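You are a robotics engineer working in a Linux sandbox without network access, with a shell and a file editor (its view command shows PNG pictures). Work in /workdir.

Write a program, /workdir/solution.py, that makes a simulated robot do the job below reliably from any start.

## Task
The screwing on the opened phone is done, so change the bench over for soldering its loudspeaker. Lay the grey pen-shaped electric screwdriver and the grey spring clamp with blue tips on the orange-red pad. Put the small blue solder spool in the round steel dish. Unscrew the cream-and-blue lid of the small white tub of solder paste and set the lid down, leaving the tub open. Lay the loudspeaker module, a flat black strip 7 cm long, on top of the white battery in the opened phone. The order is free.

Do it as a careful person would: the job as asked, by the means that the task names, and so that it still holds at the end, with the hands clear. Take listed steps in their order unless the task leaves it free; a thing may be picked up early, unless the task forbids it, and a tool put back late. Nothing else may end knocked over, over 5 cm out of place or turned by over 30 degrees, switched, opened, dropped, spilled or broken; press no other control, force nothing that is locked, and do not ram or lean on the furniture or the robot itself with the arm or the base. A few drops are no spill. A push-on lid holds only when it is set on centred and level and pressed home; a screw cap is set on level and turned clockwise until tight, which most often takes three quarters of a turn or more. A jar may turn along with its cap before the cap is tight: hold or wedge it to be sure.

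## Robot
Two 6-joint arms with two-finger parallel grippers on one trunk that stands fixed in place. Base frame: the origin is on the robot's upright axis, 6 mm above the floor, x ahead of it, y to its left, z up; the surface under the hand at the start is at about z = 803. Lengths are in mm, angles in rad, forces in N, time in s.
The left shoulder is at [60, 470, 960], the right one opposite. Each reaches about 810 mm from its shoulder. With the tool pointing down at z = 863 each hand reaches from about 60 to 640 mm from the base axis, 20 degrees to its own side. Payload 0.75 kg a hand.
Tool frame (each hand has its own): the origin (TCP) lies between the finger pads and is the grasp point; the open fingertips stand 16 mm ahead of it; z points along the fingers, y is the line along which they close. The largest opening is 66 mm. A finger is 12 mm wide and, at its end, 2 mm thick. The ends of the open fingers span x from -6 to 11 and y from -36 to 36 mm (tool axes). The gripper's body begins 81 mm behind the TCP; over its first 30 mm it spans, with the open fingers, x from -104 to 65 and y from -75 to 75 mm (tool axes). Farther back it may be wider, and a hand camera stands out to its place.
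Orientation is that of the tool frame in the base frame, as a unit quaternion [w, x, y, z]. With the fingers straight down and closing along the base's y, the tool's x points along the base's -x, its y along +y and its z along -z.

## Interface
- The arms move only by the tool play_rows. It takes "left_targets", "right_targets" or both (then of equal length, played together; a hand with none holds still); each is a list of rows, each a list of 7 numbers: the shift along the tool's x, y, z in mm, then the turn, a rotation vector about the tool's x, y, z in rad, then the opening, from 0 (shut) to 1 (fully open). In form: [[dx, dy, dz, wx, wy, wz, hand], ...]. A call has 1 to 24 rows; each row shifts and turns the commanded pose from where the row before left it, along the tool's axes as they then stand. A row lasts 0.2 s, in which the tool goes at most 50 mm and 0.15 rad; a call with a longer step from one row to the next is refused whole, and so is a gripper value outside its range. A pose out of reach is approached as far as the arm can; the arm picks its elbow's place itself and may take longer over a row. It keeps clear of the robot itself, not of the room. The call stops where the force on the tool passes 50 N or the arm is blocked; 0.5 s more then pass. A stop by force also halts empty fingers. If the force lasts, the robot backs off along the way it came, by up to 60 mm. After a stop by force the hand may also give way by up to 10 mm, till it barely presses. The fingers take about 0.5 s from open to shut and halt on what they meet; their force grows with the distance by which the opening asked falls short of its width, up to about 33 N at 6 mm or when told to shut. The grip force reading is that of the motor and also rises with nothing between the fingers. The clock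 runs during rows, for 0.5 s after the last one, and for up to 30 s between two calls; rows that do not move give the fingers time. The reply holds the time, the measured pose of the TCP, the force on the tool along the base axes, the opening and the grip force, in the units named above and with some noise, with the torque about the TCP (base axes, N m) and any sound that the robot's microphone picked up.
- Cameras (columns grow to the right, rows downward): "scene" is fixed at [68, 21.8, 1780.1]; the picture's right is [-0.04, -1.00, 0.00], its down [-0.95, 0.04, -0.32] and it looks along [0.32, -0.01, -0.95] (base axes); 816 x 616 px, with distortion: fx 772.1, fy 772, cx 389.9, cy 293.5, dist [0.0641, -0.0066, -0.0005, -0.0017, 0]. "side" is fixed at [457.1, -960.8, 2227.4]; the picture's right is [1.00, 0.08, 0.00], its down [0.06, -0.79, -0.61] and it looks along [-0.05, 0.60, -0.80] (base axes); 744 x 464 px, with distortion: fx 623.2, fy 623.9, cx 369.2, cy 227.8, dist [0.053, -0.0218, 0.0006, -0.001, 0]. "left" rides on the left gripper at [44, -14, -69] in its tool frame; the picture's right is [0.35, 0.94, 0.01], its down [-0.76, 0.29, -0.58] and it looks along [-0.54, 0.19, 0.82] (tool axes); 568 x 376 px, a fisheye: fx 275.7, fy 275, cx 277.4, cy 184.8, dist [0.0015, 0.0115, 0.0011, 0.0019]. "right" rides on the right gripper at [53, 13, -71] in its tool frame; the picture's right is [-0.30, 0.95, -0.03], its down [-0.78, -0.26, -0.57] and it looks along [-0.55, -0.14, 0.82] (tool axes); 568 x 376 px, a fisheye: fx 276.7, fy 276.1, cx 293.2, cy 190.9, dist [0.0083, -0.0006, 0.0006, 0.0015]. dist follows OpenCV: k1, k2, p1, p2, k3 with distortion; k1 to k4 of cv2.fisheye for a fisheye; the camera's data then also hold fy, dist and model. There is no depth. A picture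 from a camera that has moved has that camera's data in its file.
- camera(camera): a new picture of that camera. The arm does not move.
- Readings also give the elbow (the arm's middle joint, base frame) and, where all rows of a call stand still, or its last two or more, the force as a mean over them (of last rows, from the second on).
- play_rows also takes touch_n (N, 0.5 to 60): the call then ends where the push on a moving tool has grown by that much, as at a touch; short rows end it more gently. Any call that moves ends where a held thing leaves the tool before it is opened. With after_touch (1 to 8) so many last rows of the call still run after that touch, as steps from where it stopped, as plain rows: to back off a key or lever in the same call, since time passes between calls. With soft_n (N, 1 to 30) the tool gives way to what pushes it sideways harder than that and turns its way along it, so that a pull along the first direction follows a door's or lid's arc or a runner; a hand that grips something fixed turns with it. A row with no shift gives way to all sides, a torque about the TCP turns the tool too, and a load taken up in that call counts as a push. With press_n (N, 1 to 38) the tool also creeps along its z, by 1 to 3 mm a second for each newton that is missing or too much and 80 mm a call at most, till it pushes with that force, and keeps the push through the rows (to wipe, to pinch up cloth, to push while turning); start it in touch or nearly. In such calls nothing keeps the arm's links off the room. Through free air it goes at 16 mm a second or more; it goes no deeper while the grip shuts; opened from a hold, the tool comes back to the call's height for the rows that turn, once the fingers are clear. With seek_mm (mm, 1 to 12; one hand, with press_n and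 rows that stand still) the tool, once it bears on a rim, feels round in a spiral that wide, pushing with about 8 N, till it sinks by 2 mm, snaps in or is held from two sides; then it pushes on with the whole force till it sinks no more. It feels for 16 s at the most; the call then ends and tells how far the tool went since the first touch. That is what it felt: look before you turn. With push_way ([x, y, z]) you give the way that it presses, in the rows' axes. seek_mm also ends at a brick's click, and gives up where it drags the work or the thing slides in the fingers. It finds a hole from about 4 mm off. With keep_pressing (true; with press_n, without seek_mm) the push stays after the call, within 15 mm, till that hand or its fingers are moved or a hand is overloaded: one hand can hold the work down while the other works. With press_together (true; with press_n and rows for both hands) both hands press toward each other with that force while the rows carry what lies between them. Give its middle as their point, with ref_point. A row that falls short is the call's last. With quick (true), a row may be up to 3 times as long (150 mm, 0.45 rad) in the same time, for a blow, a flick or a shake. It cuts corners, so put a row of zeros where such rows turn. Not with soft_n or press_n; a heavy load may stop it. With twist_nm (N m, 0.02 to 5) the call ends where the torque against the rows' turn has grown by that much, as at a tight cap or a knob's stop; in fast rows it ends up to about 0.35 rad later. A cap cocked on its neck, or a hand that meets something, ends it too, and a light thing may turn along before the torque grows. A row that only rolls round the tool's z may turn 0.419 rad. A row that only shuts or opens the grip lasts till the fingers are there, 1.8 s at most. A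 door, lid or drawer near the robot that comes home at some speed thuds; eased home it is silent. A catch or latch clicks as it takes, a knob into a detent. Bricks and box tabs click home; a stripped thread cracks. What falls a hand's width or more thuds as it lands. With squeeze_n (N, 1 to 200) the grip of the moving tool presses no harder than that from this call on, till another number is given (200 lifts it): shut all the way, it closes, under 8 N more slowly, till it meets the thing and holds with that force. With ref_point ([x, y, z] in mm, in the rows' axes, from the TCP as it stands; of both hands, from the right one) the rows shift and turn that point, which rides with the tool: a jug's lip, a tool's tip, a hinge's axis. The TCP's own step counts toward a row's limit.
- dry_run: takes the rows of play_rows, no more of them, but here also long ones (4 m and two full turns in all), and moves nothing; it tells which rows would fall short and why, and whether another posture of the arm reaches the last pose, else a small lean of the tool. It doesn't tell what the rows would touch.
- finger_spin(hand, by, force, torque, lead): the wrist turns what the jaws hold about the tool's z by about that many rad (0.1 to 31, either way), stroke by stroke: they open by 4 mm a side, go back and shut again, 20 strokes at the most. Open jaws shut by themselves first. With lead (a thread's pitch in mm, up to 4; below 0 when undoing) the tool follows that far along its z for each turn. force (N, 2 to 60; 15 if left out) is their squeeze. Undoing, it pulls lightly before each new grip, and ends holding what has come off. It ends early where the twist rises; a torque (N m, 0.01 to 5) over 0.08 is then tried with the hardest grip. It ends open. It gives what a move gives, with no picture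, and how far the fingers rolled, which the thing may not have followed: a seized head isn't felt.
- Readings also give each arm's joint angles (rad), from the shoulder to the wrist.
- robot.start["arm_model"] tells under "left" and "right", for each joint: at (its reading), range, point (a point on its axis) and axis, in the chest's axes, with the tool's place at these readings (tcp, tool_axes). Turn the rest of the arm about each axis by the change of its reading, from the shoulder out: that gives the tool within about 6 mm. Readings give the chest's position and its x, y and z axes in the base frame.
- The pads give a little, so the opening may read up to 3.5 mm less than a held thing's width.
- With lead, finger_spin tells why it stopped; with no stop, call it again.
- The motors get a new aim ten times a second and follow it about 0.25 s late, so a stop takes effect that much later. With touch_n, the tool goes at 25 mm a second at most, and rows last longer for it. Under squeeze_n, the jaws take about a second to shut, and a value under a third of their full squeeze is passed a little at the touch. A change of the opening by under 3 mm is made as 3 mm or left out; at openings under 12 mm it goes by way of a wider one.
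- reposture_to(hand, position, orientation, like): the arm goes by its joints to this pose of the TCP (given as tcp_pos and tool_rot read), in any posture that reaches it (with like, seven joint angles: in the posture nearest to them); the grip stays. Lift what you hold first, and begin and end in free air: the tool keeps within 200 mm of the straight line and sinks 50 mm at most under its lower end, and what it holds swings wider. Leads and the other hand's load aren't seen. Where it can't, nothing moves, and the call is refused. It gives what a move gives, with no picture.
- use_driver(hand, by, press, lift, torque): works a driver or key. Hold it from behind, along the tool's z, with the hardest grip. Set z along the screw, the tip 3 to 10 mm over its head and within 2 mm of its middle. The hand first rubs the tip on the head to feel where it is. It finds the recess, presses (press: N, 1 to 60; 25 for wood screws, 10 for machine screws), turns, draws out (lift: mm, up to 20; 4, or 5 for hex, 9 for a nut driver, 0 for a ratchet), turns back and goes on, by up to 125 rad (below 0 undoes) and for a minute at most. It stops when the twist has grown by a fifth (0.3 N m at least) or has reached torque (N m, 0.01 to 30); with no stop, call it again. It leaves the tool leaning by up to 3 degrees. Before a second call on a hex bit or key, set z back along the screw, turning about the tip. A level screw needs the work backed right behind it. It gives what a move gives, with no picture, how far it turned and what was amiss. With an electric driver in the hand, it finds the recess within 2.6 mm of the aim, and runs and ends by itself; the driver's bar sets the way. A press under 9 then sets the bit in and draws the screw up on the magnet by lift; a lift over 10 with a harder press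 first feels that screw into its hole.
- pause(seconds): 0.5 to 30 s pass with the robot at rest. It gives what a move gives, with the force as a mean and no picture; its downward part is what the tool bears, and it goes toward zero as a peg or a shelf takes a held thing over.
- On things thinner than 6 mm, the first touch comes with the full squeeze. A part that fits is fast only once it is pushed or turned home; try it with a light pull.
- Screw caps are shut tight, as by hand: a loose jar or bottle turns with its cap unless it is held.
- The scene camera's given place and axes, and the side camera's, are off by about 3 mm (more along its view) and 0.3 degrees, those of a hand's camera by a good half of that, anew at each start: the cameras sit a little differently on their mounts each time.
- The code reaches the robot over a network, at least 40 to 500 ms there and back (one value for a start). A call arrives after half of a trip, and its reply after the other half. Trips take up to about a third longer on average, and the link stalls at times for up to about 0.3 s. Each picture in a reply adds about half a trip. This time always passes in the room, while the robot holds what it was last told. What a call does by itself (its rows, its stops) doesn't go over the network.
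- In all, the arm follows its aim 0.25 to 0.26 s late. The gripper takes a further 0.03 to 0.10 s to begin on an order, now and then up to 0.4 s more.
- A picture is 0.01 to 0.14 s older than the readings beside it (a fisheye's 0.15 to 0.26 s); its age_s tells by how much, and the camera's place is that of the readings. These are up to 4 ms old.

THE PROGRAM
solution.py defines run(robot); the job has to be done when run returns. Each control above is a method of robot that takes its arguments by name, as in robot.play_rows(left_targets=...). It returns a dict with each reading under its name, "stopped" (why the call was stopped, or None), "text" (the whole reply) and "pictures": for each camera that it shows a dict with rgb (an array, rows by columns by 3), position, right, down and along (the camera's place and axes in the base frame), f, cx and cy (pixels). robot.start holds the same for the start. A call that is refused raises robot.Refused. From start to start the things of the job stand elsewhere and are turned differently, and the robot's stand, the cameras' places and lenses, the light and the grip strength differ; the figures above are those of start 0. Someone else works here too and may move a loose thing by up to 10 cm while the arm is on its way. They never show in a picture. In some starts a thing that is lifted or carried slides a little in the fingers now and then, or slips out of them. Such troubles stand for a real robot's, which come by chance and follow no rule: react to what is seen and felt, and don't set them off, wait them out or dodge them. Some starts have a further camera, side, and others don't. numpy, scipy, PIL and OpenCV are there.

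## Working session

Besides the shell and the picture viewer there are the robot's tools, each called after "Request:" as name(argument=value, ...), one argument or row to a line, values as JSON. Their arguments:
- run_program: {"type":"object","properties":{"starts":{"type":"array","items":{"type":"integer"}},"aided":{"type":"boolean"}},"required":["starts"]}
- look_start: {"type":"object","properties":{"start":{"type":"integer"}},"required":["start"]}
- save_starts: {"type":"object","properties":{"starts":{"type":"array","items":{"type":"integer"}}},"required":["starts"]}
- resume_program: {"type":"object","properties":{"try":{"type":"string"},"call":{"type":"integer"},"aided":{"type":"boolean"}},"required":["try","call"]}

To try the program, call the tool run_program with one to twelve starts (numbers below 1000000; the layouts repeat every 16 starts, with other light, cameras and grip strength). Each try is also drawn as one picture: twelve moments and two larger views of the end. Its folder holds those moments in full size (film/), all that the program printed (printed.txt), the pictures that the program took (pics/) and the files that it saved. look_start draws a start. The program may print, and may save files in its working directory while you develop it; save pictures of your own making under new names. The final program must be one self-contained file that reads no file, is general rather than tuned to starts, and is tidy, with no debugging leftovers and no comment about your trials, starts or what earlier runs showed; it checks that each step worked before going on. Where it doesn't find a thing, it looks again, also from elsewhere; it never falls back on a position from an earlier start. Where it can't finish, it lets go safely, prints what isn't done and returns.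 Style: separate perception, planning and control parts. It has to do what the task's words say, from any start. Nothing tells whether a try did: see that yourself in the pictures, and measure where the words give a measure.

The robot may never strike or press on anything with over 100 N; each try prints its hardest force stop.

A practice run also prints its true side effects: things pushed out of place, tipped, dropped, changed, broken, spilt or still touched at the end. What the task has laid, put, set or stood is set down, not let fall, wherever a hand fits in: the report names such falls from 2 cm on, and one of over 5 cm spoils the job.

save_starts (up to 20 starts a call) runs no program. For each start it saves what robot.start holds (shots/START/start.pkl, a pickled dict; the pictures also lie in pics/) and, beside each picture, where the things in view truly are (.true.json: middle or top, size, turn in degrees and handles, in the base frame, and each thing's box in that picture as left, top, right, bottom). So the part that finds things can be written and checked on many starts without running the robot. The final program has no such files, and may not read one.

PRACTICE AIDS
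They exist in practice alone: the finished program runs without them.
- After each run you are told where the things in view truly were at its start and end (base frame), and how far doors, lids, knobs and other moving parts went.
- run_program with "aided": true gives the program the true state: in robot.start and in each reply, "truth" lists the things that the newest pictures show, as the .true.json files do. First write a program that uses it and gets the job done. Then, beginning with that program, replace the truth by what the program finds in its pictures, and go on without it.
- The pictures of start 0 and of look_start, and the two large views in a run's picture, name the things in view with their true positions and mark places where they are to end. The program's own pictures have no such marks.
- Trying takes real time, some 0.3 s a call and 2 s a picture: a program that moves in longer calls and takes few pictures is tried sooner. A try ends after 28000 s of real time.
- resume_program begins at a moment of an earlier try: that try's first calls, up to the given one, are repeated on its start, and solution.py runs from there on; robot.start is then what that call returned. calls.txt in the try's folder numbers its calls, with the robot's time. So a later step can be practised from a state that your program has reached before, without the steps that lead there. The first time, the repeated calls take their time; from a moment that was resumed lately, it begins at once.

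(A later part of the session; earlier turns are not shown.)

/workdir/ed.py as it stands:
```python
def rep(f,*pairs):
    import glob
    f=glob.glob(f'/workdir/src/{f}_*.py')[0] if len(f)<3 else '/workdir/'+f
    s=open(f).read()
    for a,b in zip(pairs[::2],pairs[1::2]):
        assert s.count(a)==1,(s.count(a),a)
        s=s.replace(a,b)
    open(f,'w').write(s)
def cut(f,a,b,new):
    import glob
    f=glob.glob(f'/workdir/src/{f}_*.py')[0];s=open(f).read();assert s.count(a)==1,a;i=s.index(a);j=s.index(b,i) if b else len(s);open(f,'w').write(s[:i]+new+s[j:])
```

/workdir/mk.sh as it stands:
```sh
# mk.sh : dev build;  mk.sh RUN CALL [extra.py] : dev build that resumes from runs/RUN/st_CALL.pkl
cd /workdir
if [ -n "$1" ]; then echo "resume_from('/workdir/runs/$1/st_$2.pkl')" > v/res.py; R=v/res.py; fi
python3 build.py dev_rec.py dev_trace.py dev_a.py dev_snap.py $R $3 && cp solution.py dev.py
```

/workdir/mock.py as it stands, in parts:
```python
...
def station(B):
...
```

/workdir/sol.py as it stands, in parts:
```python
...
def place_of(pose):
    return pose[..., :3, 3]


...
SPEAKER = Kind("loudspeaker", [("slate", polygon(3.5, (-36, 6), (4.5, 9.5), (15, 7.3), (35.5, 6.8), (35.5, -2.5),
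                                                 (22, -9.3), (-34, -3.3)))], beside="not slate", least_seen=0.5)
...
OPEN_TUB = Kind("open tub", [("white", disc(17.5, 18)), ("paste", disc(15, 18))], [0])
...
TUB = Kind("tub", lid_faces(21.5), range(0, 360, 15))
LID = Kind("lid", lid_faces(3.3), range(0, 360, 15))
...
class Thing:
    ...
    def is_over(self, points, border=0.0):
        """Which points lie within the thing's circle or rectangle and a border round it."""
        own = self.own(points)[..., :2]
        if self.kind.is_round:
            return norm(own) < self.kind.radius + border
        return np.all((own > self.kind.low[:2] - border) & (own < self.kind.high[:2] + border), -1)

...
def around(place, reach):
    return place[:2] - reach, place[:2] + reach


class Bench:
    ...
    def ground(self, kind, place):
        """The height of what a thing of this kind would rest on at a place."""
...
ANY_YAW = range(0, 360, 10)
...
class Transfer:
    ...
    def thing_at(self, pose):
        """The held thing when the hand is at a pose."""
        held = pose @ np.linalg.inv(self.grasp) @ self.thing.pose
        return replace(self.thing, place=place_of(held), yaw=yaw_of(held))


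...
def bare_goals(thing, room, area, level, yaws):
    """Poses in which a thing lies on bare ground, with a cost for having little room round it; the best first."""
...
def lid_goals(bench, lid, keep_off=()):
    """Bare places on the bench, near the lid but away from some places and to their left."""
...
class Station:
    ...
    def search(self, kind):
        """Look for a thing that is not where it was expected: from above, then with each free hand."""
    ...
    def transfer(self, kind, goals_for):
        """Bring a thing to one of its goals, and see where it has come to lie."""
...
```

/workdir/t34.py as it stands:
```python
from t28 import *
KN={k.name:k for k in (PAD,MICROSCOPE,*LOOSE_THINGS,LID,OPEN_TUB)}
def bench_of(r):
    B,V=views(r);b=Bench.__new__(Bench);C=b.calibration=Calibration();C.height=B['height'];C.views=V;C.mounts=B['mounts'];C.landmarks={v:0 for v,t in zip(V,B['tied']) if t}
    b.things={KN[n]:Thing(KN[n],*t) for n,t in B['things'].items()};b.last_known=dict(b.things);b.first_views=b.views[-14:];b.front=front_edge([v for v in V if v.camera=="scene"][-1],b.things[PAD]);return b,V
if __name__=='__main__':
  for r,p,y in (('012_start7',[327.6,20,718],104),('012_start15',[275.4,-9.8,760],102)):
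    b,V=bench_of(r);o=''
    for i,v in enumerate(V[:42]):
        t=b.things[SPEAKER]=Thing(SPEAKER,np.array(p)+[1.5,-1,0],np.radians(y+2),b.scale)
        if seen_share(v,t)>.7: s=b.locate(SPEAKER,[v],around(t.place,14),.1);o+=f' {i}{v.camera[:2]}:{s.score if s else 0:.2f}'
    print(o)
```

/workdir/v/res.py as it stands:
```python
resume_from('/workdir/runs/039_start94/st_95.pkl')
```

```bash
cd /workdir && grep -v "  go " runs/041_start94/trace.txt | cut -c1-170 | sed -n 24,110p; ls runs/041_start94/pics/*.png | xargs -n1 basename | tr '\n' ' '
```

```text
29  move l 2 [308.3 180.8 793.9] miss [-0.2  0.2 -0.5] 0.3 F [ 9.9 -5.2 -7.1] w 47.5
31  move l 1 [311.  171.9 782.6] miss [ 1.5 -1.2  0.6] 0.5 F [ 0.2  0.6 -6.4] w 47.5
32  grip (np.float64(34.91197968638053), 200, 'tub') 33.6 23.2 [312.4 171.4 783.4]
32 top tub [ 3.1 -0.4 -0.2]
34  rel [ 0.2 -0.  16.1] 33.4 30.4
35  rel [ 0.1 -0.2 16.6] 33.2 30.4
38  move l 2 [306.1 182.2 795. ] miss [-0.2 -0.6 -0.8] 0.5 F [-5.8  4.   4.4] w 47.2
41  move l 1 [308.  175.1 784.7] miss [ 0.7 -1.   0.4] 0.4 F [ 9.5 -6.3 -6.2] w 47.2
42  grip (np.float64(34.91197968638053), 200, 'tub') 33.4 23.7 [306.9 176.2 784.4]
42 top tub [0.2 0.  0.1]
44  rel [-1.6 -1.5 17.2] 33.2 30.4
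45  rel [-0.   4.4 29.5] 33.2 30.4
47  move l 1 [305.9 182.6 796.6] miss [-0.5 -0.1  1.3] 0.4 F [-1.3 -0.9 -7.2] w 33.2
48 TROUBLE stopped in row 9 (left hand): the held thing left the tool; the commanded pose is now the measured one
52  add left h 735.2 [ 0.1 -0.3 -0.3  2.4 -0.9 -0.3] 2.2s
52  locate lid ['l'] None 0.2s
52  locate lid ['l'] (array([324.9, 200.4, 735.3]), 286, 0.908, 0.9) 0.6s
55  move l 1 [305.6 183.5 794. ] miss [-1.2  0.8 -0.9] 0.4 F [0.8 0.8 5.8] w 46.6
57  move l 1 [309.3 172.1 779. ] miss [ 1.1 -0.9  0.3] 0.5 F [ 9.1 -5.2 -9.2] w 46.6
58  grip (np.float64(34.91197968638053), 20, 'open tub') 31.1 17.8 [309.6 172.6 778.9]
58 top open tub [ 1.   0.3 -0. ]
60  move r 1 [312.7 144.6 787.6] miss [-1.7  0.2  0.9] 0.3 F [ 10.6  15.6 -12.5] w 48.3
61  move r 1 [317.1 110.6 802.8] miss [-0.5  0.5  0.1] 0.5 F [  9.6  15.  -10.4] w 48.3
63  move r 1 [ 299.2 -481.7  996.1] miss [-0.8 -1.7 -3.9] 1.2 F [ 3.3  0.9 -9.1] w 48.3
64  move l 1 [305.8 232.7 758.9] miss [-0.5 -1.1 -1.7] 0.3 F [-7.1  7.3  3.2] w 31.1
67  move l 1 [304.4 236.4 784.6] miss [-1.1  1.8  1.3] 0.1 F [ 4.1 -3.  -8.9] w 43.0
68 set_down 
70  add left h 735.3 [ 0.1  0.1  0.1 -1.4 -0.1 -0.4] 2.1s
70  locate open tub ['l'] (array([306.1, 233.7, 735.2]), -59, 0.919, 0.94) 0.2s
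72  move l 1 [324.5 199.1 781.3] miss [-0.4 -1.3 -1.9] 0.2 F [-7.2  8.8  4.9] w 65.9
74  add left h 735.3 [-0.4  0.1  0.   1.4 -0.5 -0.3] 2.0s
74  locate lid ['l'] (array([324.9, 200.1, 735.3]), 286, 0.908, 0.89) 0.6s
74 approach lid left cost 8 [-0.  -0.  -4.1] yaw -10 pitch 0 goal [328.9 192.1 735.3]
78  move l 1 [326.4 201.  763.4] miss [ 1.5  0.9 -0.5] 0.3 F [-6.3  7.5  4.5] w 45.4
81  grip (np.float64(34.854679035401674), 12, 'lid') 33.6 11.1 [325.2 199.  734.3]
82  move l 1 [325.5 198.6 769.3] miss [ 0.3 -0.3  2.4] 0.3 F [ 3.6 -3.1 -9. ] w 33.6
82 take 
85 TROUBLE stopped in row 7 (left hand): the held thing left the tool; the commanded pose is now the measured one
87  move l 2 [325.1 246.7 784.6] miss [-0.1  0.   1.3] 0.3 F [ 7.4 -7.7 -7.2] w 18.5
90  move l 2 [329.8 237.6 781. ] miss [ 0.1  0.9 -2.3] 0.6 F [-8.3  8.3  2.6] w 65.9
92  add left h 735.3 [ 0.1 -0.  -0.2 -1.6  0.5 -0.6] 2.2s
92  locate lid ['l'] None 0.2s
92  locate lid ['l'] None 0.3s
93  move l 1 [297.2 480.3 998.6] miss [-2.8  0.3 -1.4] 0.4 F [ 0.1 -1.9 -7.5] w 65.9
94  locate microscope ['s'] (array([354.3, 116.7, 735.2]), -3, 0.897, 0.63) 0.5s
94  locate pad ['s'] (array([491.8,  11.5, 735.5]), -3, 0.912, 0.45) 0.4s
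94  add scene h 735.3 [0. 0. 0. 0. 0. 0.] 1.0s
94  locate lid ['s'] (array([331.9, 233.5, 735.3]), 120, 0.883, 0.36) 0.5s
95  move l 1 [281.8 233.5 845.1] miss [-0.6 -0.  -0.2] 0.4 F [-6.   7.1  2.1] w 65.9
97  add left h 735.2 [ 0.1 -0.2 -0.1 -1.5  0.2 -0. ] 1.8s
97  locate lid ['l'] None 0.5s
98  move l 1 [306.1 191.5 844.3] miss [-0.1 -0.8 -0.6] 0.2 F [-7.7  9.4 -0.8] w 65.9
100  add left h 735.2 [-0.2  0.  -0.1 -0.1 -0.  -0.7] 1.8s
100  locate lid ['l'] None 0.7s
101  move l 1 [281.8 235.9 847.1] miss [ 1.6 -0.7  1.8] 0.4 F [  8.1 -10.4  -3.2] w 65.9
103  add left h 735.1 [-0.   0.1  0.2 -0.  -0.4 -0.1] 2.3s
103  locate lid ['l'] None 0.5s
104  move l 1 [307.7 192.5 844.2] miss [ 0.2  0.2 -1.8] 0.3 F [-6.8 10.2  0.6] w 65.9
106  add left h 735.1 [-0.  -0.  -0.3 -1.2  1.4 -1.3] 2.1s
106  locate lid ['l'] None 0.7s
107  move l 1 [283.  249.6 887.9] miss [-0.   0.7  2.5] 0.2 F [ 8.9 -9.7 -3.5] w 65.9
109  add left h 735.1 [-0.2 -0.3 -0.1 -0.7  1.1  0.4] 2.3s
109  locate lid ['l'] None 0.5s
110  move l 1 [320.4 292.8 836.3] miss [-1.1 -0.1  0.9] 0.3 F [ 0.5 -1.7  6.2] w 65.9
112  add left h 735.2 [-0.1  0.2  0.1 -0.1  0.4 -0.6] 2.3s
112  locate lid ['l'] None 0.6s
114  move l 1 [306.  215.  809.3] miss [ 1.6 -0.9 -1.1] 0.1 F [-7.3  8.7  1.4] w 65.9
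116  add left h 735.2 [ 0.   0.2 -0.1  0.3 -1.7 -0.8] 2.3s
116  locate lid ['l'] None 0.6s
117  move l 1 [ 296.6  481.4 1001.4] miss [-3.4  1.4  1.4] 0.6 F [ 2.2 -0.9 -8. ] w 65.9
118  move r 1 [276.  -81.4 884.9] miss [ 2.7 -2.  -0.6] 0.5 F [ -6.8 -13.4  -0.7] w 65.9
120  add right h 735.3 [-0.2 -0.2  0.1 -0.4  0.1  0.6] 2.7s
120  locate lid ['r'] None 0.2s
121  move r 1 [ 301.9 -134.6  824.8] miss [-0.9  0.9 -0.7] 0.4 F [-0.4  1.7  6.5] w 65.9
123  add right h 735.3 [ 0.4 -0.1  0.2  0.6 -0.4  0.2] 2.7s
123  locate lid ['r'] None 0.0s
125  move r 1 [423.9 -77.5 835.8] miss [-0.1 -0.6  0.3] 0.1 F [-15.  -13.9   0.3] w 65.9
127  add right h 735.3 [-0.   0.1  0.2 -0.   0.7  0.2] 2.9s
127  locate lid ['r'] None 0.1s
129  move r 1 [ 298.4 -479.2  997.7] miss [-1.6  0.8 -2.3] 0.4 F [ 3.9  1.3 -7.6] w 65.9
129  locate lid ['s', 'l', 'l'] None 7.7s
129 TROUBLE the lid was not found
129 STEP lay the loudspeaker on the battery
131  move l 1 [313.5 126.4 782.4] miss [ 1.1  0.1 -0.9] 0.2 F [-6.3 11.6  3.2] w 65.9
133  add left h 735.3 [-0.2 -0.3  0.3  0.3 -0.2  0.9] 1.9s
133  locate loudspeaker ['l'] (array([345.2, 112.4, 735.8]), 356, 0.933, 0.66) 0.4s
133 approach loudspeaker left cost 89 [-16.8   4.   -3.9] yaw -1 pitch 4 goal [313.   28.7 745.4]
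123_right.png 126_scene.png 129_left.png 146_right.png 181_left.png 201_left.png 206_left.png 225_left.png 228_scene.png 231_left.png 234_left.png 237_left.png 241_left.png 244_left.png 247_left.png 252_left.png 256_right.png 259_right.png 264_right.png 271_left.png 280_left.png 287_left.png 291_scene.png 292_scene.png 293_scene.png 296_left.png 299_left.png 302_left.png 305_left.png 309_left.png 312_left.png 316_left.png 320_right.png 324_right.png 328_right.png 331_scene.png 
```

```bash
cd /workdir && python3 -c "
import cv2,numpy as np
r='runs/041_start94/pics/'
ims=[cv2.imread(r+n) for n in ('201_left.png','225_left.png','231_left.png','252_left.png')]
cv2.imwrite('v/p.jpg',np.vstack([np.hstack(ims[:2]),np.hstack(ims[2:])]))"; cat slips.py; python3 slips.py 0 2>&1 | tail -40
```

```text
import glob,pickle,sys,numpy as np
for f in sorted(glob.glob(f'runs/{sys.argv[1]}*/log.pkl')):
    L=pickle.load(open(f,'rb'))
    for i,(n,k,r) in enumerate(L):
        if n=='play_rows' and r.get('stopped') and 'left the tool' in r['stopped']:
            h='left' if 'left_targets' in k else 'right'
            print(f.split('/')[1],i,r['stopped'][11:24],len(k[h+'_targets']),[(round(L[j][2]['t'],1),L[j][2][h+'_gripper_width'],round(L[j][2][h+'_tcp_pos'][2])) for j in range(max(i-4,0),i+1) if 't' in L[j][2]])
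007_start0 135 row 19 (left  19 [(304.3, 16.7, 846), (305.5, 16.7, 839), (306.9, 16.7, 837), (315.8, 0.0, 835)]
011_start7 198 row 2 (left h 3 [(528.5, 27.2, 741), (530.3, 27.2, 741), (532.4, 27.2, 727), (534.2, 27.2, 725), (536.6, 0.0, 724)]
012_start2 85 row 8 (right  8 [(218.8, 31.0, 804), (220.4, 31.0, 789), (222.9, 31.0, 758), (225.7, 16.3, 757)]
017_start25 85 row 7 (right  8 [(239.6, 30.0, 793), (241.6, 30.0, 778), (244.2, 30.0, 748), (246.9, 15.3, 748)]
018_start19 68 row 6 (right  9 [(174.1, 26.1, 867), (176.7, 26.1, 832), (178.7, 19.1, 831), (180.0, 16.2, 831), (182.3, 0.0, 864)]
018_start23 92 row 8 (right  8 [(236.6, 29.9, 760), (238.0, 29.9, 760), (240.5, 29.9, 727), (241.9, 29.9, 731), (245.1, 16.0, 732)]
021_start30 86 row 8 (right  8 [(223.4, 31.0, 802), (225.1, 31.0, 789), (227.5, 31.0, 759), (230.2, 16.5, 757)]
021_start33 69 row 14 (right 17 [(179.8, 25.5, 791), (181.7, 18.2, 790), (183.1, 15.6, 790), (185.5, 15.6, 823), (189.3, 0.0, 825)]
024_start30 130 row 6 (right  8 [(368.8, 24.5, 787), (370.2, 24.5, 788), (372.6, 23.5, 758), (374.6, 14.5, 754), (376.8, 0.0, 781)]
025_start34 168 row 6 (left h 24 [(462.9, 25.0, 754), (465.0, 13.0, 754), (466.9, 13.0, 768), (469.1, 12.7, 776), (471.5, 0.0, 782)]
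025_start37 196 row 22 (left  24 [(511.2, 46.8, 892), (513.3, 46.9, 886), (515.4, 34.0, 885), (517.4, 34.1, 885), (522.7, 0.0, 897)]
025_start37 199 row 5 (right  22 [(517.4, 34.1, 885), (522.7, 0.0, 897), (529.3, 35.5, 897), (531.4, 35.2, 902), (533.3, 50.7, 908)]
029_start44 72 row 15 (right 21 [(200.6, 26.1, 834), (203.0, 16.4, 833), (205.6, 16.4, 866), (207.2, 16.4, 868), (211.3, 0.0, 869)]
029_start45 108 row 10 (left  16 [(312.4, 48.0, 850), (314.6, 48.0, 829), (316.9, 35.8, 829), (318.9, 35.8, 845), (322.0, 0.0, 855)]
032_start44 10 row 15 (right 21 [(196.2, 26.1, 868), (199.1, 25.7, 833), (201.5, 16.4, 832), (204.2, 16.4, 866), (208.3, 0.0, 867)]
034_start73 124 row 6 (left h 11 [(358.8, 46.2, 799), (361.2, 46.2, 786), (362.8, 46.2, 789), (365.3, 32.5, 790), (367.6, 0.0, 796)]
034_start73 202 row 13 (left  24 [(562.8, 46.2, 782), (564.6, 46.2, 786), (567.2, 32.5, 788), (570.3, 32.5, 788), (574.0, 0.0, 786)]
034_start75 108 row 10 (left  17 [(295.2, 44.4, 768), (297.2, 44.4, 750), (299.2, 32.4, 749), (301.0, 32.4, 766), (303.8, 0.0, 776)]
036_start73 37 row 6 (left h 8 [(368.8, 46.2, 786), (371.0, 32.5, 787), (374.0, 32.2, 787), (379.5, 32.2, 786), (381.7, 0.0, 796)]
037_start79 68 row 10 (right 23 [(214.5, 24.4, 798), (217.1, 24.1, 766), (219.1, 14.5, 766), (221.6, 14.5, 796), (224.8, 0.0, 797)]
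037_start87 85 row 8 (right  9 [(244.4, 30.6, 773), (246.1, 30.6, 758), (248.6, 30.6, 728), (250.9, 15.6, 727), (253.4, 0.0, 757)]
039_start94 140 row 7 (left h 7 [(353.6, 33.2, 799), (358.9, 33.2, 799), (361.5, 33.2, 811), (363.1, 33.2, 806), (365.7, 0.0, 800)]
039_start99 158 row 11 (left  24 [(417.6, 34.0, 872), (421.1, 34.0, 872), (426.6, 34.0, 872), (429.6, 34.0, 870), (433.1, 0.0, 872)]
041_start94 48 row 9 (left h 13 [(358.1, 33.2, 799), (360.7, 33.2, 809), (362.3, 33.2, 804), (363.8, 33.2, 809), (366.5, 0.0, 801)]
041_start94 85 row 7 (left h 24 [(440.2, 33.6, 752), (442.6, 33.6, 787), (450.1, 33.6, 786), (455.5, 33.6, 785), (457.9, 6.3, 786)]
```

View /workdir/v/p.jpg

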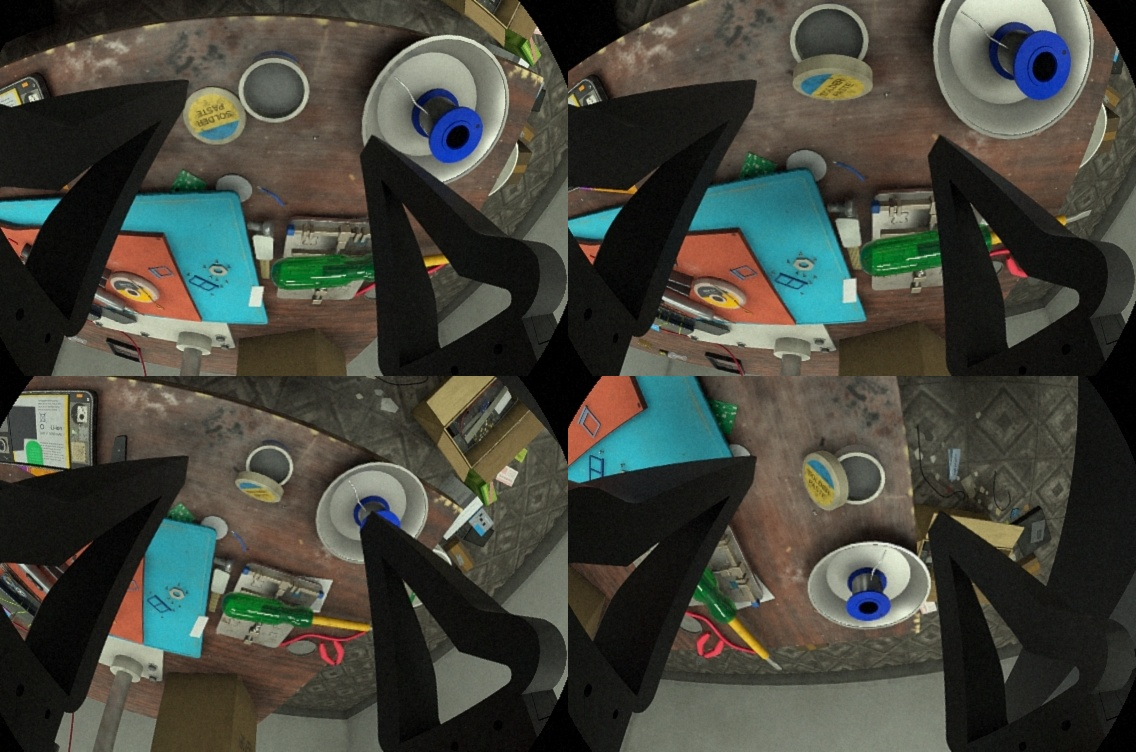

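```bash
cd /workdir && python3 - <<'E'
from ed import rep
rep('i','''        if LID not in station.placed:  # it has slipped, perhaps to where the tub was to stand
''','''        if LID not in station.placed:  # the lid has slipped, perhaps to where the tub was to stand
''',
'''    """Unscrew the lid if it is still on; else stand tub and lid down properly if one of them has slipped."""''',
'''    """Unscrew the lid if it is still on, and tidy up if the tub or the lid has slipped."""''',
'''    for kind, goals_for in ((OPEN_TUB, partial(tub_goals, station.homes[TUB])), (LID, lid_goals)):
        if kind not in station.placed:
            station.transfer(kind, goals_for)
        elif kind not in station.bench.things:
            station.search(kind)


def is_tub_open(station):
    return {LID, OPEN_TUB} <= station.placed & {*station.bench.things}
''','''    if OPEN_TUB not in station.placed:
        station.transfer(OPEN_TUB, partial(tub_goals, station.homes[TUB]))
    for kind in (OPEN_TUB, LID):
        if kind not in bench.things:
            station.search(kind)
    if not is_tub_open(station):
        station.transfer(LID, lid_goals)


def is_tub_open(station):
    bench = station.bench
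    return (OPEN_TUB in station.placed and {OPEN_TUB, LID} <= {*bench.things}
            and (LID in station.placed or is_out_of_the_way(bench, bench.things[LID])))
''')
rep('f','''def lid_goals(bench, lid, keep_off=()):
    """Bare places on the bench, near the lid but away from some places and to their left."""
    area = around(lid.place, 170)
    room = bench.room("wood", bench.height, area, lid)
    goals, costs = bare_goals(lid, room, area, bench.height, ANY_YAW[::3])
    for place in keep_off:
''','''def lid_goals(bench, lid, keep_off=None, yaws=None):
    """Bare places on the bench, near the lid but to the left of some places; else of the tub, with the lid unturned."""
    area = around(lid.place, 170)
    room = bench.room("wood", bench.height, area, lid)
    goals, costs = bare_goals(lid, room, area, bench.height, yaws or [np.degrees(lid.yaw)])
    for place in keep_off or [bench.things[OPEN_TUB].place]:
''',
'''    goals = lid_goals(bench, lid, [tub_plan.thing_at(tub_plan.release).place, place_of(handover.frame)])
''','''    goals = lid_goals(bench, lid, [tub_plan.thing_at(tub_plan.release).place, place_of(handover.frame)], ANY_YAW[::3])
''',
'''def is_on_battery(''','''def is_out_of_the_way(bench, thing):
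    """Whether a thing lies on the bench itself, and leaves room to take the loudspeaker."""
    speaker = bench.things.get(SPEAKER)
    return bench.ground(thing.kind, thing.place) == bench.height and not (speaker and speaker.is_over(thing.place, 35))


def is_on_battery(''')
E
export OMP_NUM_THREADS=1 OPENBLAS_NUM_THREADS=1; sh mk.sh 039_start94 95
```

```text
(no output)
```

Request:
resume_program(
  try="039_start94",
  call=95,
  aided=true,
)

```text
start 94: the program ran to its end; ended at 527 s after 116 calls; force stops 0; side effects: none; picture: runs/042_start94/film.png
truly, at the start (base frame, mm): electric screwdriver middle [362.0, -56.0, 744.0], turned -86.0 degrees; heat pad middle [488.0, 5.0, 749.0], turned -93.0 degrees; solder spool middle [319.0, 170.0, 748.0], turned 101.0 degrees; parts dish top [316.0, 324.0, 737.0], turned -78.0 degrees; solder paste tub middle [329.0, 224.0, 743.0], turned -81.0 degrees; loudspeaker module middle [341.0, 112.0, 736.0], turned -3.0 degrees; phone battery middle [310.0, 27.0, 742.0], turned -89.0 degrees; spring clamp middle [289.0, -181.0, 740.0], turned -8.0 degrees; tighten button middle [362.0, -52.0, 753.0], slid to -0.0 (shut 0.0, open 1.0); loosen button middle [363.0, -68.0, 752.0], slid to -0.0 (shut 0.0, open 1.0); opened phone middle [310.0, 15.0, 741.0], turned -89.0 degrees; padded envelope middle [314.0, -3.0, 736.0], turned -104.0 degrees; red test probe middle [367.0, 105.0, 939.0], turned 97.0 degrees; lint-free wipe middle [306.0, -129.0, 737.0], its own corners [[267.0, -98.0, 735.0], [269.0, -163.0, 735.0], [346.0, -161.0, 735.0], [345.0, -100.0, 735.0]], 100% lying open; screwdriver bit middle [356.0, 23.0, 745.0], turned to 0.0 degrees (shut 0.0, open 360.0); focus knob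 middle [487.0, 144.0, 1056.0], turned to -0.0 degrees (shut -150.0, open 150.0)
truly, at the end (base frame, mm): electric screwdriver middle [488.0, -2.0, 759.0], turned -140.0 degrees; heat pad middle [488.0, 5.0, 749.0], turned -93.0 degrees; solder spool middle [310.0, 316.0, 752.0], turned 140.0 degrees; parts dish top [315.0, 321.0, 737.0], turned -78.0 degrees; solder paste tub middle [328.0, 222.0, 743.0], turned -83.0 degrees; loudspeaker module middle [304.0, 27.0, 745.0], turned 92.0 degrees; phone battery middle [309.0, 26.0, 742.0], turned -89.0 degrees; spring clamp middle [455.0, 24.0, 756.0], turned -132.0 degrees; 9 V battery middle [405.0, -507.0, 758.0], turned -65.0 degrees; spray trigger middle [280.0, -371.0, 745.0], turned to -0.0 degrees (shut 0.0, open 22.0); pliers arm middle [382.0, -428.0, 739.0], turned to -0.0 degrees (shut 0.0, open 28.0); orange pliers middle [378.0, -418.0, 738.0], turned -8.0 degrees; button middle [380.0, -653.0, 786.0], slid to -0.0 (shut 0.0, open 1.0); alcohol sprayer middle [296.0, -331.0, 750.0], turned -1.0 degrees; parts dish middle [315.0, 321.0, 744.0], turned -78.0 degrees; logic board middle [298.0, -637.0, 736.0], turned -60.0 degrees
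truly, parts that move: tighten button slides from 0 (shut) to 1 (open) mm: -0 at the start, -0 to -0 on the way, -0 at the end; loosen button slides from 0 (shut) to 1 (open) mm: -0 at the start, -0 to -0 on the way, -0 at the end; screwdriver bit turns from 0 (shut) to 360 (open) degrees: 0 at the start, 0 to 0 on the way, 0 at the end; focus knob turns from -150 (shut) to 150 (open) degrees: -0 at the start, -0 to -0 on the way, -0 at the end; clamp arm turns from 0 (shut) to 26 (open) degrees: -0 at the start, -0 to -0 on the way, -0 at the end; spray trigger turns from 0 (shut) to 22 (open) degrees: -0 at the start, -0 to -0 on the way, -0 at the end; sprung jaw slides from 0 (shut) to 14 (open) mm: -0 at the start, -0 to -0 on the way, -0 at the end; pliers arm turns from 0 (shut) to 28 (open) degrees: -0 at the start, -0 to -0 on the way, -0 at the end
Trying to open the tub and set its lid down: stopped in row 6 (left hand): the held thing left the tool; the commanded pose is now the measured one.
The bench is changed over.
```

```bash
cd /workdir && grep -v "  go " runs/042_start94/trace.txt | cut -c1-170 | sed -n 6,80p
```

```text
4  move l 1 [331.1 226.4 779.9] miss [-0.1  1.4 -3.7] 0.4 F [-5.8  7.4  4.2] w 65.9
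6  add left h 735.6 [ 0.   0.2 -0.  -0.6 -0.4 -0. ] 1.8s
6  locate tub ['l'] (array([330.7, 224.9, 736.1]), 301, 0.906, 0.89) 0.5s
6 approach tub left cost 1 [-0.  0. 14.] yaw -140 pitch 0 goal [330.7 224.9 736.1]
10  move l 1 [332.1 224.  769. ] miss [ 1.4 -0.8  0.9] 0.2 F [ 7.1 -7.5 -7.8] w 44.9
12  move l 1 [330. 224. 749.] miss [-0.7 -0.9 -1.1] 0.5 F [-8.4  8.1  3.5] w 44.9
13  grip (np.float64(34.77773093512773), 200, 'tub') 33.4 23.5 [329.8 223.8 749. ]
14 TROUBLE stopped in row 6 (left hand): the held thing left the tool; the commanded pose is now the measured one
16  move l 1 [332.2 223.  784.9] miss [0.7 0.  1.3] 0.3 F [ 0.6 -2.7 -8.5] w 12.0
18  move l 1 [ 298.9  478.5 1002.2] miss [-1.1 -1.5  2.2] 0.4 F [ 1.6 -0.9 -8.4] w 65.9
19  locate microscope ['s'] (array([353.7, 116.6, 735.5]), -3, 0.897, 0.65) 0.6s
19  locate pad ['s'] (array([491.4,  11.6, 735.6]), -2, 0.913, 0.45) 0.4s
19  add scene h 735.6 [0. 0. 0. 0. 0. 0.] 1.0s
19  locate open tub ['s'] None 0.2s
20  locate microscope ['s'] (array([353.7, 116.4, 735.7]), -3, 0.898, 0.65) 0.6s
20  locate pad ['s'] (array([491.3,  11.5, 735.6]), -2, 0.912, 0.45) 0.4s
20  add scene h 735.6 [0. 0. 0. 0. 0. 0.] 1.0s
21  move l 1 [333.9 226.4 782.1] miss [ 1.8  2.6 -1.5] 0.2 F [-8.9  9.   2.5] w 65.9
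23  add left h 735.8 [-0.1  0.2 -0.1  1.2  0.6  0.3] 2.1s
23  locate tub ['l'] (array([329.7, 223.6, 736.3]), -56, 0.906, 0.87) 0.6s
23 approach tub left cost 2 [-0. -0. 14.] yaw -130 pitch 0 goal [330.7 224.9 736.1]
25  move l 1 [328.9 225.3 768.2] miss [-0.8  1.7 -0.2] 0.5 F [ 2.5 -1.8  5.7] w 44.9
26  move l 1 [329.2 223.5 750.7] miss [-0.5 -0.   0.4] 0.2 F [1.6 0.  5. ] w 44.9
27  grip (np.float64(34.77176861307288), 200, 'tub') 33.4 23.1 [328.9 223.4 750.1]
28  move l 1 [329.  222.5 767.9] miss [ 0.1 -0.9 -0.1] 0.3 F [-0.9  1.8 -9.3] w 33.4
28 take 
29  move l 1 [310.1 172.9 781.4] miss [0.5 0.4 0.9] 0.2 F [ 8.7 -5.  -6.6] w 33.4
29 HO [311.  165.5 769.5] [  97.4   31.9 -150.    30. ]
32  move r 1 [319.8 107.8 803. ] miss [ 1.6 -3.1 -0.9] 0.9 F [ -8.5 -12.8   5.4] w 48.9
34  move r 1 [313.8 140.2 784.4] miss [-0.5 -0.1 -0.9] 0.3 F [ -8.6 -14.7   6.6] w 48.9
36 offset [ 0.  -2.  -0.5]
37  move r 2 [313.4 170.8 768.7] miss [0.9 1.1 2.2] 0.1 F [ -8.3 -15.3   7.7] w 48.9
40  move l 1 [311.5 174.3 784.5] miss [0.6 0.3 0.8] 0.5 F [ 9.4 -6.7 -7. ] w 33.4
41  grip (np.float64(31.693018267123723), 200, 'tub') 30.2 23.0 [314.1 171.7 768.3]
41 holder [ 6.  -2.3 -1.5]
43  move l 2 [311.3 181.  797.1] miss [ 1.2 -0.7  0.8] 0.4 F [ 2.  -1.3 -5.7] w 47.2
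48  move l 1 [311.2 174.5 782.3] miss [-0.   0.4 -1.7] 0.5 F [0.3 1.9 3.9] w 47.2
49  grip (np.float64(34.77176861307288), 200, 'tub') 33.2 23.2 [310.8 174.5 781.4]
49 top tub [-1.1 -0.8 -1.8]
51  rel [-1.3 -1.7 14.4] 33.2 30.2
52  rel [-0.7 -2.  14.2] 33.2 30.2
57  move l 2 [308.3 182.6 796.7] miss [ 0.3 -0.4  1.8] 0.2 F [-0.2 -1.  -7.9] w 47.0
58  move l 1 [308.9 177.3 782.3] miss [-0.2  1.2 -1.3] 0.5 F [-6.   7.1  6.7] w 47.0
59  grip (np.float64(34.77176861307288), 200, 'tub') 33.2 22.7 [310.1 176.2 782.7]
59 top tub [ 0.  -0.8 -0.7]
61  rel [-0.8 -2.6 17.3] 33.2 30.2
62  rel [-0.4 -0.4 29.4] 33.2 30.2
63  move l 1 [307.7 183.9 792.6] miss [-0.8  1.8 -0.9] 0.3 F [ 0.8 -1.4  4.5] w 33.2
66  move l 1 [399.2 361.  770.6] miss [-0.5  1.4  0.7] 0.3 F [12.  -5.9 -6.4] w 33.2
69  move l 1 [400.1 358.3 786.4] miss [ 1.1 -1.   2.6] 0.2 F [-1.8  1.2 -8.5] w 45.1
70 set_down 
72  add left h 736.1 [ 0.1 -0.2 -0.5  2.  -1.1 -0.7] 1.6s
72  locate lid ['l'] (array([399.9, 359.7, 736.5]), 192, 0.905, 0.91) 0.6s
76  move l 1 [308.7 182.3 792.6] miss [ 0.2  0.3 -1.1] 0.3 F [10.2 -5.7 -5.7] w 47.0
78  move l 1 [311.4 173.  778.7] miss [1.5 0.9 1.1] 0.4 F [-2.3 -0.5 -8.3] w 47.0
79  grip (np.float64(34.77176861307288), 20, 'open tub') 30.7 17.8 [312.5 173.2 779.5]
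79 top open tub [1.4 0.  1.7]
81  move r 1 [316.4 142.2 783. ] miss [-0.8 -0.5 -1.3] 0.5 F [ 10.7  17.1 -12.5] w 48.3
82  move r 1 [318.  110.9 803.3] miss [-0.1  0.1 -0.6] 0.4 F [10.  14.9 -9.9] w 48.3
84  move r 1 [ 300.9 -479.8  998.3] miss [ 0.9  0.2 -1.7] 0.8 F [ 1.8  0.5 -7.5] w 48.3
85  move l 1 [328.6 224.4 762.7] miss [-1.3 -0.3  0. ] 0.3 F [-6.8  8.2  2.1] w 30.7
88  move l 1 [332.  222.8 785.6] miss [0.6 0.6 1.5] 0.1 F [ 0.5  0.3 -8.7] w 42.4
89 set_down 
91  add left h 736.0 [-0.   0.1 -0.2  0.6  0.2  0.4] 2.1s
91  locate open tub ['l'] (array([329.7, 223. , 736. ]), -59, 0.92, 0.92) 0.2s
91 STEP lay the loudspeaker on the battery
93  move l 3 [314.  126.1 782.1] miss [ 1.7 -0.1 -1.9] 0.4 F [-6.3 11.7  2.1] w 65.5
95  add left h 736.0 [-0.2 -0.3  0.5  0.3 -0.1  1.3] 1.7s
95  locate loudspeaker ['l'] (array([344. , 112.4, 735.8]), 356, 0.937, 0.67) 0.5s
95 approach loudspeaker left cost 86 [-16.9   4.   -3.9] yaw -1 pitch 4 goal [313.   28.7 745.4]
97  move l 2 [327.5 117.8 749.3] miss [1.2 0.2 0.5] 0.2 F [-8.2 11.2  3.1] w 26.7
100  grip (np.float64(15.931109036821772), 12, 'loudspeaker') 12.8 11.0 [327.6 117.1 735.3]
101  move l 1 [326.7 117.3 752.3] miss [0.3 0.2 0.1] 0.2 F [ 7.2 -9.1 -7.7] w 12.6
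101 take 
104  move l 2 [308.3  13.3 760.9] miss [-1.4  1.4  1. ] 0.5 F [ 11.1 -21.5  -7.7] w 12.6
```

```bash
cd /workdir; ls -d runs/024*; for r in runs/024*; do echo $r; grep -n "DROPPED\|locate spool" $r/trace.txt | head -8; ls $r/pics/*.png | xargs -n1 basename | sed -n 16,26p | tr '\n' ' '; done; cat src/b_views.py
```

```text
runs/024_start30
runs/024_start32
runs/024_start30
44:40  locate spool ['s', 'r', 'r'] (array([332.6, 172.6, 735.9]), 14, 0.963, 0.94) 0.4s
54:44  locate spool ['l'] (array([332.8, 173.2, 736.6]), 14, 0.964, 0.94) 0.2s
66:54 DROPPED spool
71:59  locate spool ['l'] None 0.1s
72:59  locate spool ['l'] None 0.1s
78:61  locate spool ['s'] None 0.0s
82:64  locate spool ['l'] None 0.1s
86:67  locate spool ['l'] None 0.1s
056_scene.png 061_left.png 079_left.png 082_scene.png 085_left.png 089_left.png 093_left.png 096_left.png 101_left.png 106_right.png 110_right.png runs/024_start32
44:40  locate spool ['s', 'r', 'r'] (array([332.2, 244.3, 803.3]), 9, 0.983, 0.92) 0.3s
54:43  locate spool ['l'] (array([331.7, 244.5, 804.2]), 9, 0.972, 0.95) 0.2s
64:51 DROPPED spool
69:56  locate spool ['l'] None 0.1s
70:56  locate spool ['l'] None 0.1s
76:58  locate spool ['s'] None 0.0s
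80:61  locate spool ['l'] None 0.1s
84:64  locate spool ['l'] None 0.1s
056_scene.png 060_left.png 076_left.png 078_scene.png 081_left.png 085_left.png 089_left.png 092_left.png 097_left.png 102_right.png 106_right.png # =============================================================================
# Perception: pictures and their geometry
# =============================================================================

# Corners of one finger in tool axes, with y counted outward from its pad.
FINGER_CORNERS = np.array([(7.8, 0.5, 16), (-2.1, 0.5, 16), (7.8, 2.3, 16), (-2.1, 2.3, 16),
                           (20.5, 7.1, -45), (-24.7, 7.1, -45), (20.5, 27.8, -45), (-24.7, 27.8, -45),
                           (20.5, 7.1, -70), (-24.7, 7.1, -70)])
# Stretches of its outline as the hand's camera sees it: two corners, and shares of the way between them.
FINGER_OUTLINE = ((6, 2, 0.45, 0.95), (0, 1, 0.25, 0.75), (1, 5, 0.05, 0.55))
FISHEYE_FIELD = 1.02


def finger_corners(opening):
    return [(FINGER_CORNERS + [0, opening / 2, 0]) * [1, side, 1] for side in (1, -1)]


@dataclass(eq=False)
class View:
    """One picture. The camera's pose has x to the picture's right, y down and z along the view."""
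    camera: str
    rgb: np.ndarray
    lens: dict
    given: np.ndarray  # the camera's pose as it was reported
    pose: np.ndarray  # and as it is best known
    valid: np.ndarray  # 1 where the picture shows the bench and nothing in front of it
    joints: np.ndarray = None  # as read, if the camera rides on a hand
    opening: float = 0.0

    @classmethod
    def of(cls, camera, picture, joints=None, opening=0.0):
        pose = shift(picture["position"])
        left, _, right = np.linalg.svd(np.transpose([picture[axis] for axis in ("right", "down", "along")]))
        pose[:3, :3] = left @ right
        lens = {"fisheye": picture.get("model") == "fisheye",
                "focal": np.array([picture["f"], picture.get("fy", picture["f"])]),
                "centre": np.array([picture["cx"], picture["cy"]]),
                "dist": np.r_[picture.get("dist", []), np.zeros(5)][:5]}
        rgb = np.ascontiguousarray(picture["rgb"], np.uint8)
        off_axis = norm((np.indices(rgb.shape[1::-1]).T - lens["centre"]) / lens["focal"])
        valid = np.ascontiguousarray(off_axis < (FISHEYE_FIELD if lens["fisheye"] else np.inf), np.uint8)
        return cls(camera, rgb, lens, pose, pose, valid, joints, opening)

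    def pixels_of(self, local):
        """Pixels of points given in the camera's axes."""
        k1, k2, k3, k4, k5 = self.lens["dist"]
        if self.lens["fisheye"]:
            across = np.hypot(local[..., X], local[..., Y]) + 1e-9
            angle = np.arctan2(across, local[..., Z])
            square = np.minimum(angle**2, 1.5)
            bent = angle * (1 + square * (k1 + square * (k2 + square * (k3 + square * k4))))
            plane = local[..., :2] * (bent / across)[..., None]
        else:
            x, y = np.moveaxis(local[..., :2] / np.maximum(local[..., Z:], 1), -1, 0)
            square = np.minimum(x * x + y * y, 2)
            gain = 1 + square * (k1 + square * (k2 + square * k5))
            plane = np.stack([x * gain + 2 * k3 * x * y + k4 * (square + 2 * x * x),
                              y * gain + 2 * k4 * x * y + k3 * (square + 2 * y * y)], -1)
        return plane * self.lens["focal"] + self.lens["centre"]

    def project(self, points):
        return self.pixels_of((points - place_of(self.pose)) @ self.pose[:3, :3])

    def pixel_size(self, point):
        return norm(point - place_of(self.pose)) / self.lens["focal"][0]

    def hide(self, corners):
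        """Mask what a convex body covers, given by its corners in the camera's axes."""
        edges = np.linspace(corners[:, None], corners[None], 7).reshape(-1, 3)
        hull = cv2.convexHull(np.clip(self.pixels_of(edges), -3000, 3000).astype(np.int32))
        cv2.fillConvexPoly(self.valid, hull, 0)
        cv2.polylines(self.valid, [hull], True, 0, 12 if self.lens["fisheye"] else 3)

    def without(self, outline):
        """The same view with a flat polygon masked, given by its corners in the base frame."""
        view = replace(self, valid=self.valid.copy())
        view.shades = self.shades
        ring = np.linspace(outline, np.roll(outline, -1, 0), 30, axis=1).reshape(-1, 3)
        cv2.fillPoly(view.valid, [np.clip(self.project(ring), -3000, 3000).astype(np.int32)], 0)
        return view

    def hide_balls(self, centres, radii):
        for pixel, radius in zip(self.project(centres), radii / self.pixel_size(centres)):
            cv2.circle(self.valid, np.clip(pixel, -3000, 3000).astype(int), int(radius) + 2, 0, -1)

    def blur_for(self, grid):
        """The blur, in pixels, that keeps a level grid's samples from missing anything."""
        return 0.4 * norm(grid[0, 1] - grid[0, 0]) / self.pixel_size(grid[::8, ::8]).min()

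    @cached_property
    def shades(self):
        """Lightness, redness and blueness as logarithms, without the camera's colour cast."""
        red, green, blue = np.moveaxis(np.log(blurred(self.rgb, 0.6) + 8), -1, 0)
        shades = np.stack([(red + green + blue) / 3, red - green, blue - green], -1)
        pale = shades[(shades[..., 0] > 4.9) & (self.rgb.max(-1) < 252) & (norm(shades[..., 1:]) < 0.25)]
        if len(pale) > 200:
            shades[..., 1:] -= np.median(pale[pale[:, 0] >= np.median(pale[:, 0]), 1:], 0)
        return shades


def blurred(image, width):
    return cv2.GaussianBlur(image.astype(np.float32), (0, 0), width)


def sample(image, pixels):
    """An image's values at an array of pixels; zero outside it."""
    if not pixels.size:
        return np.zeros(pixels.shape[:-1] + image.shape[2:], image.dtype)
    grid = pixels.astype(np.float32).reshape(-1, pixels.shape[-2], 2)
    return cv2.remap(image, grid, None, cv2.INTER_LINEAR).reshape(pixels.shape[:-1] + image.shape[2:])


def level_grid(low, high, height, cell):
    """Points of a level rectangle, indexed by x and then y."""
    xs, ys = np.meshgrid(np.arange(low[X], high[X], cell), np.arange(low[Y], high[Y], cell), indexing="ij")
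    return np.stack([xs, ys, np.full_like(xs, height)], -1)
```

```bash
cd /workdir && python3 -c "
import cv2,numpy as np
ims=[cv2.imread('runs/024_start'+n) for n in ('30/pics/079_left.png','30/pics/085_left.png','30/pics/089_left.png','32/pics/076_left.png','32/pics/081_left.png','32/pics/085_left.png')]
cv2.imwrite('v/p.jpg',np.vstack([np.hstack(ims[:3]),np.hstack(ims[3:])]))"
```

```text
(no output)
```

View /workdir/v/p.jpg

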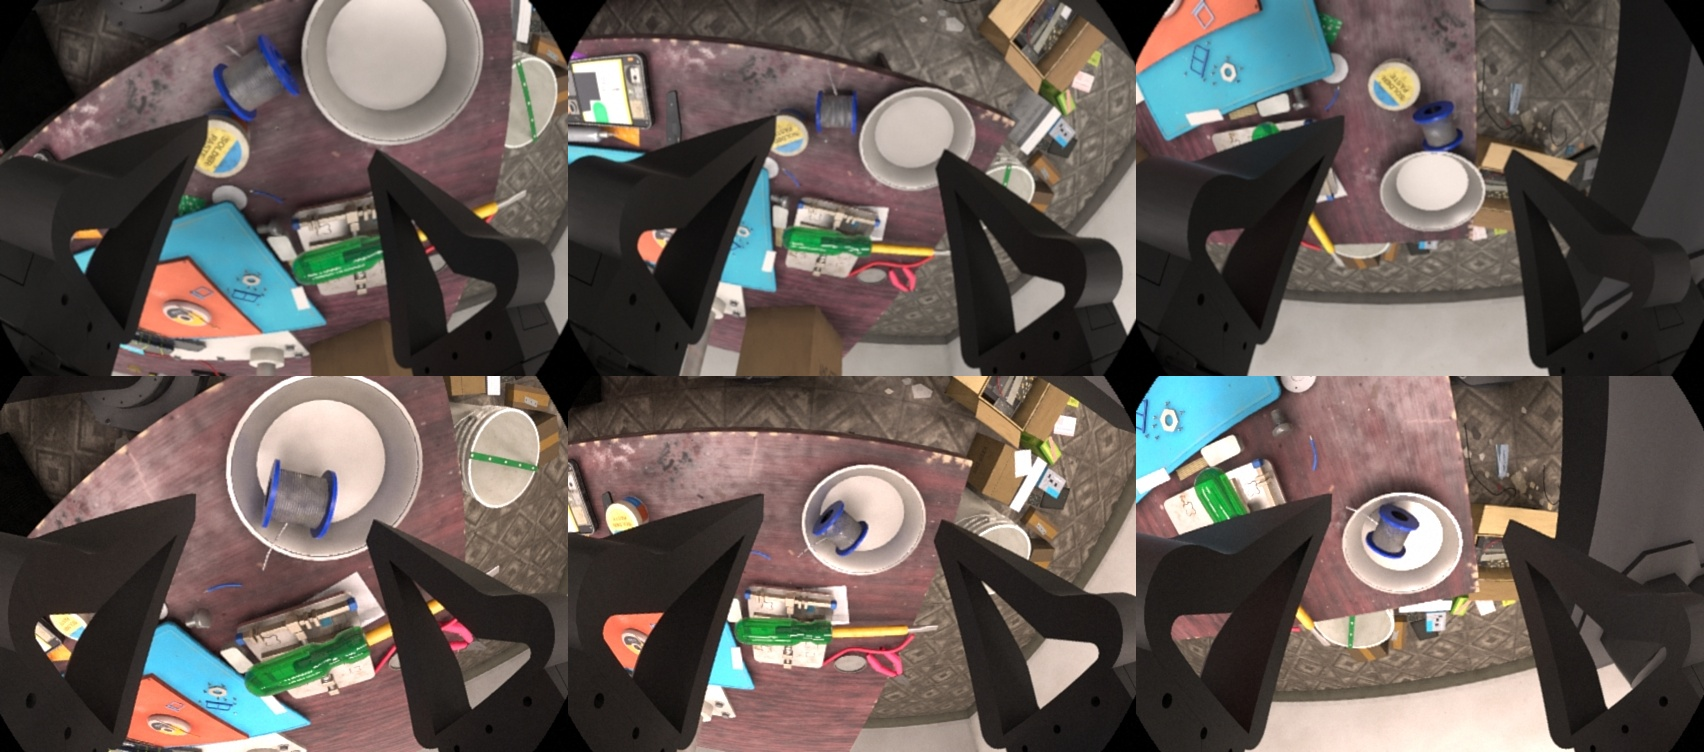

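```bash
cd /workdir && cat t59.py | head -30; grep -n "def dump_bench" -A8 dev_trace.py; cat t41.py | head -30
```

```text
from t34 import *
import glob
def one(run):
    b,V=bench_of(run[5:]);tr=open(run+'/trace.txt').read();out=[]
    def first(n,K):
        m=re.search(r"locate "+n+r" \[.*?\] \(array\(\[(.*?)\]\), (.*?), (.*?), (.*?)\)",tr);return Thing(K,np.array(eval(m[1])),np.radians(float(m[2])),float(m[3]))
    b.things={PAD:b.things[PAD],MICROSCOPE:b.things[MICROSCOPE],**{K:first(K.name,K) for K in (PHONE,DISH,SPOOL,TUB,DRIVER,CLAMP)}}
    p=b.things[PAD]
    for i,v in enumerate(V[:14]):
        for t in b.sightings(v,SPEAKER,b.height,BENCH_AREA):
            if t.score>.33 and b.is_possible(t):
                u=b.uncovered(v,SPEAKER,t.place[Z])
                sh=[max(score_in(u,replace(t,place=t.at([s*d,0,0]))) for s in(1,-1)) for d in (12,20)]
                out.append((int(run.split('start')[1]),i,*p.own(t.place)[:2],t.score,*sh,norm(t.place-b.things[PHONE].place)/b.scale))
    return out
if __name__=='__main__':
    from multiprocessing import Pool
    with Pool(2) as P_: R=sum(P_.map(one,sorted(glob.glob('runs/02[159]*')+glob.glob('runs/033*')),1),[])
    pickle.dump(np.array(R),open('v/sight.pkl','wb'))
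18:def dump_bench(S):
19-    C=S.bench.calibration
20-    pickle.dump(dict(views=[dict(camera=v.camera,rgb=v.rgb,lens=v.lens,given=v.given,pose=v.pose,valid=v.valid,joints=v.joints,opening=v.opening) for v in C.views],tied=[v in C.landmarks for v in C.views],height=C.height,mounts=C.mounts,errors={k:e for k,e in C.errors.items() if isinstance(k,str)},things={k.name:(t.place,t.yaw,t.scale) for k,t in S.bench.things.items()}),open('bench.pkl','wb'))
from t34 import *
b,V=bench_of('012_start2');o=''
for i,v in list(enumerate(V))[10:48]:
    b.things.pop(CLAMP,0);s=b.locate(CLAMP,[v],BENCH_AREA,.3)
    if s: o+=f' {i}{v.camera[:2]}:{s.score:.2f}{"E" if s.kind is CLAMP_ON_EDGE else "F"}{np.round(s.place).astype(int)}{np.degrees(s.yaw):.0f}'
print(o)
```

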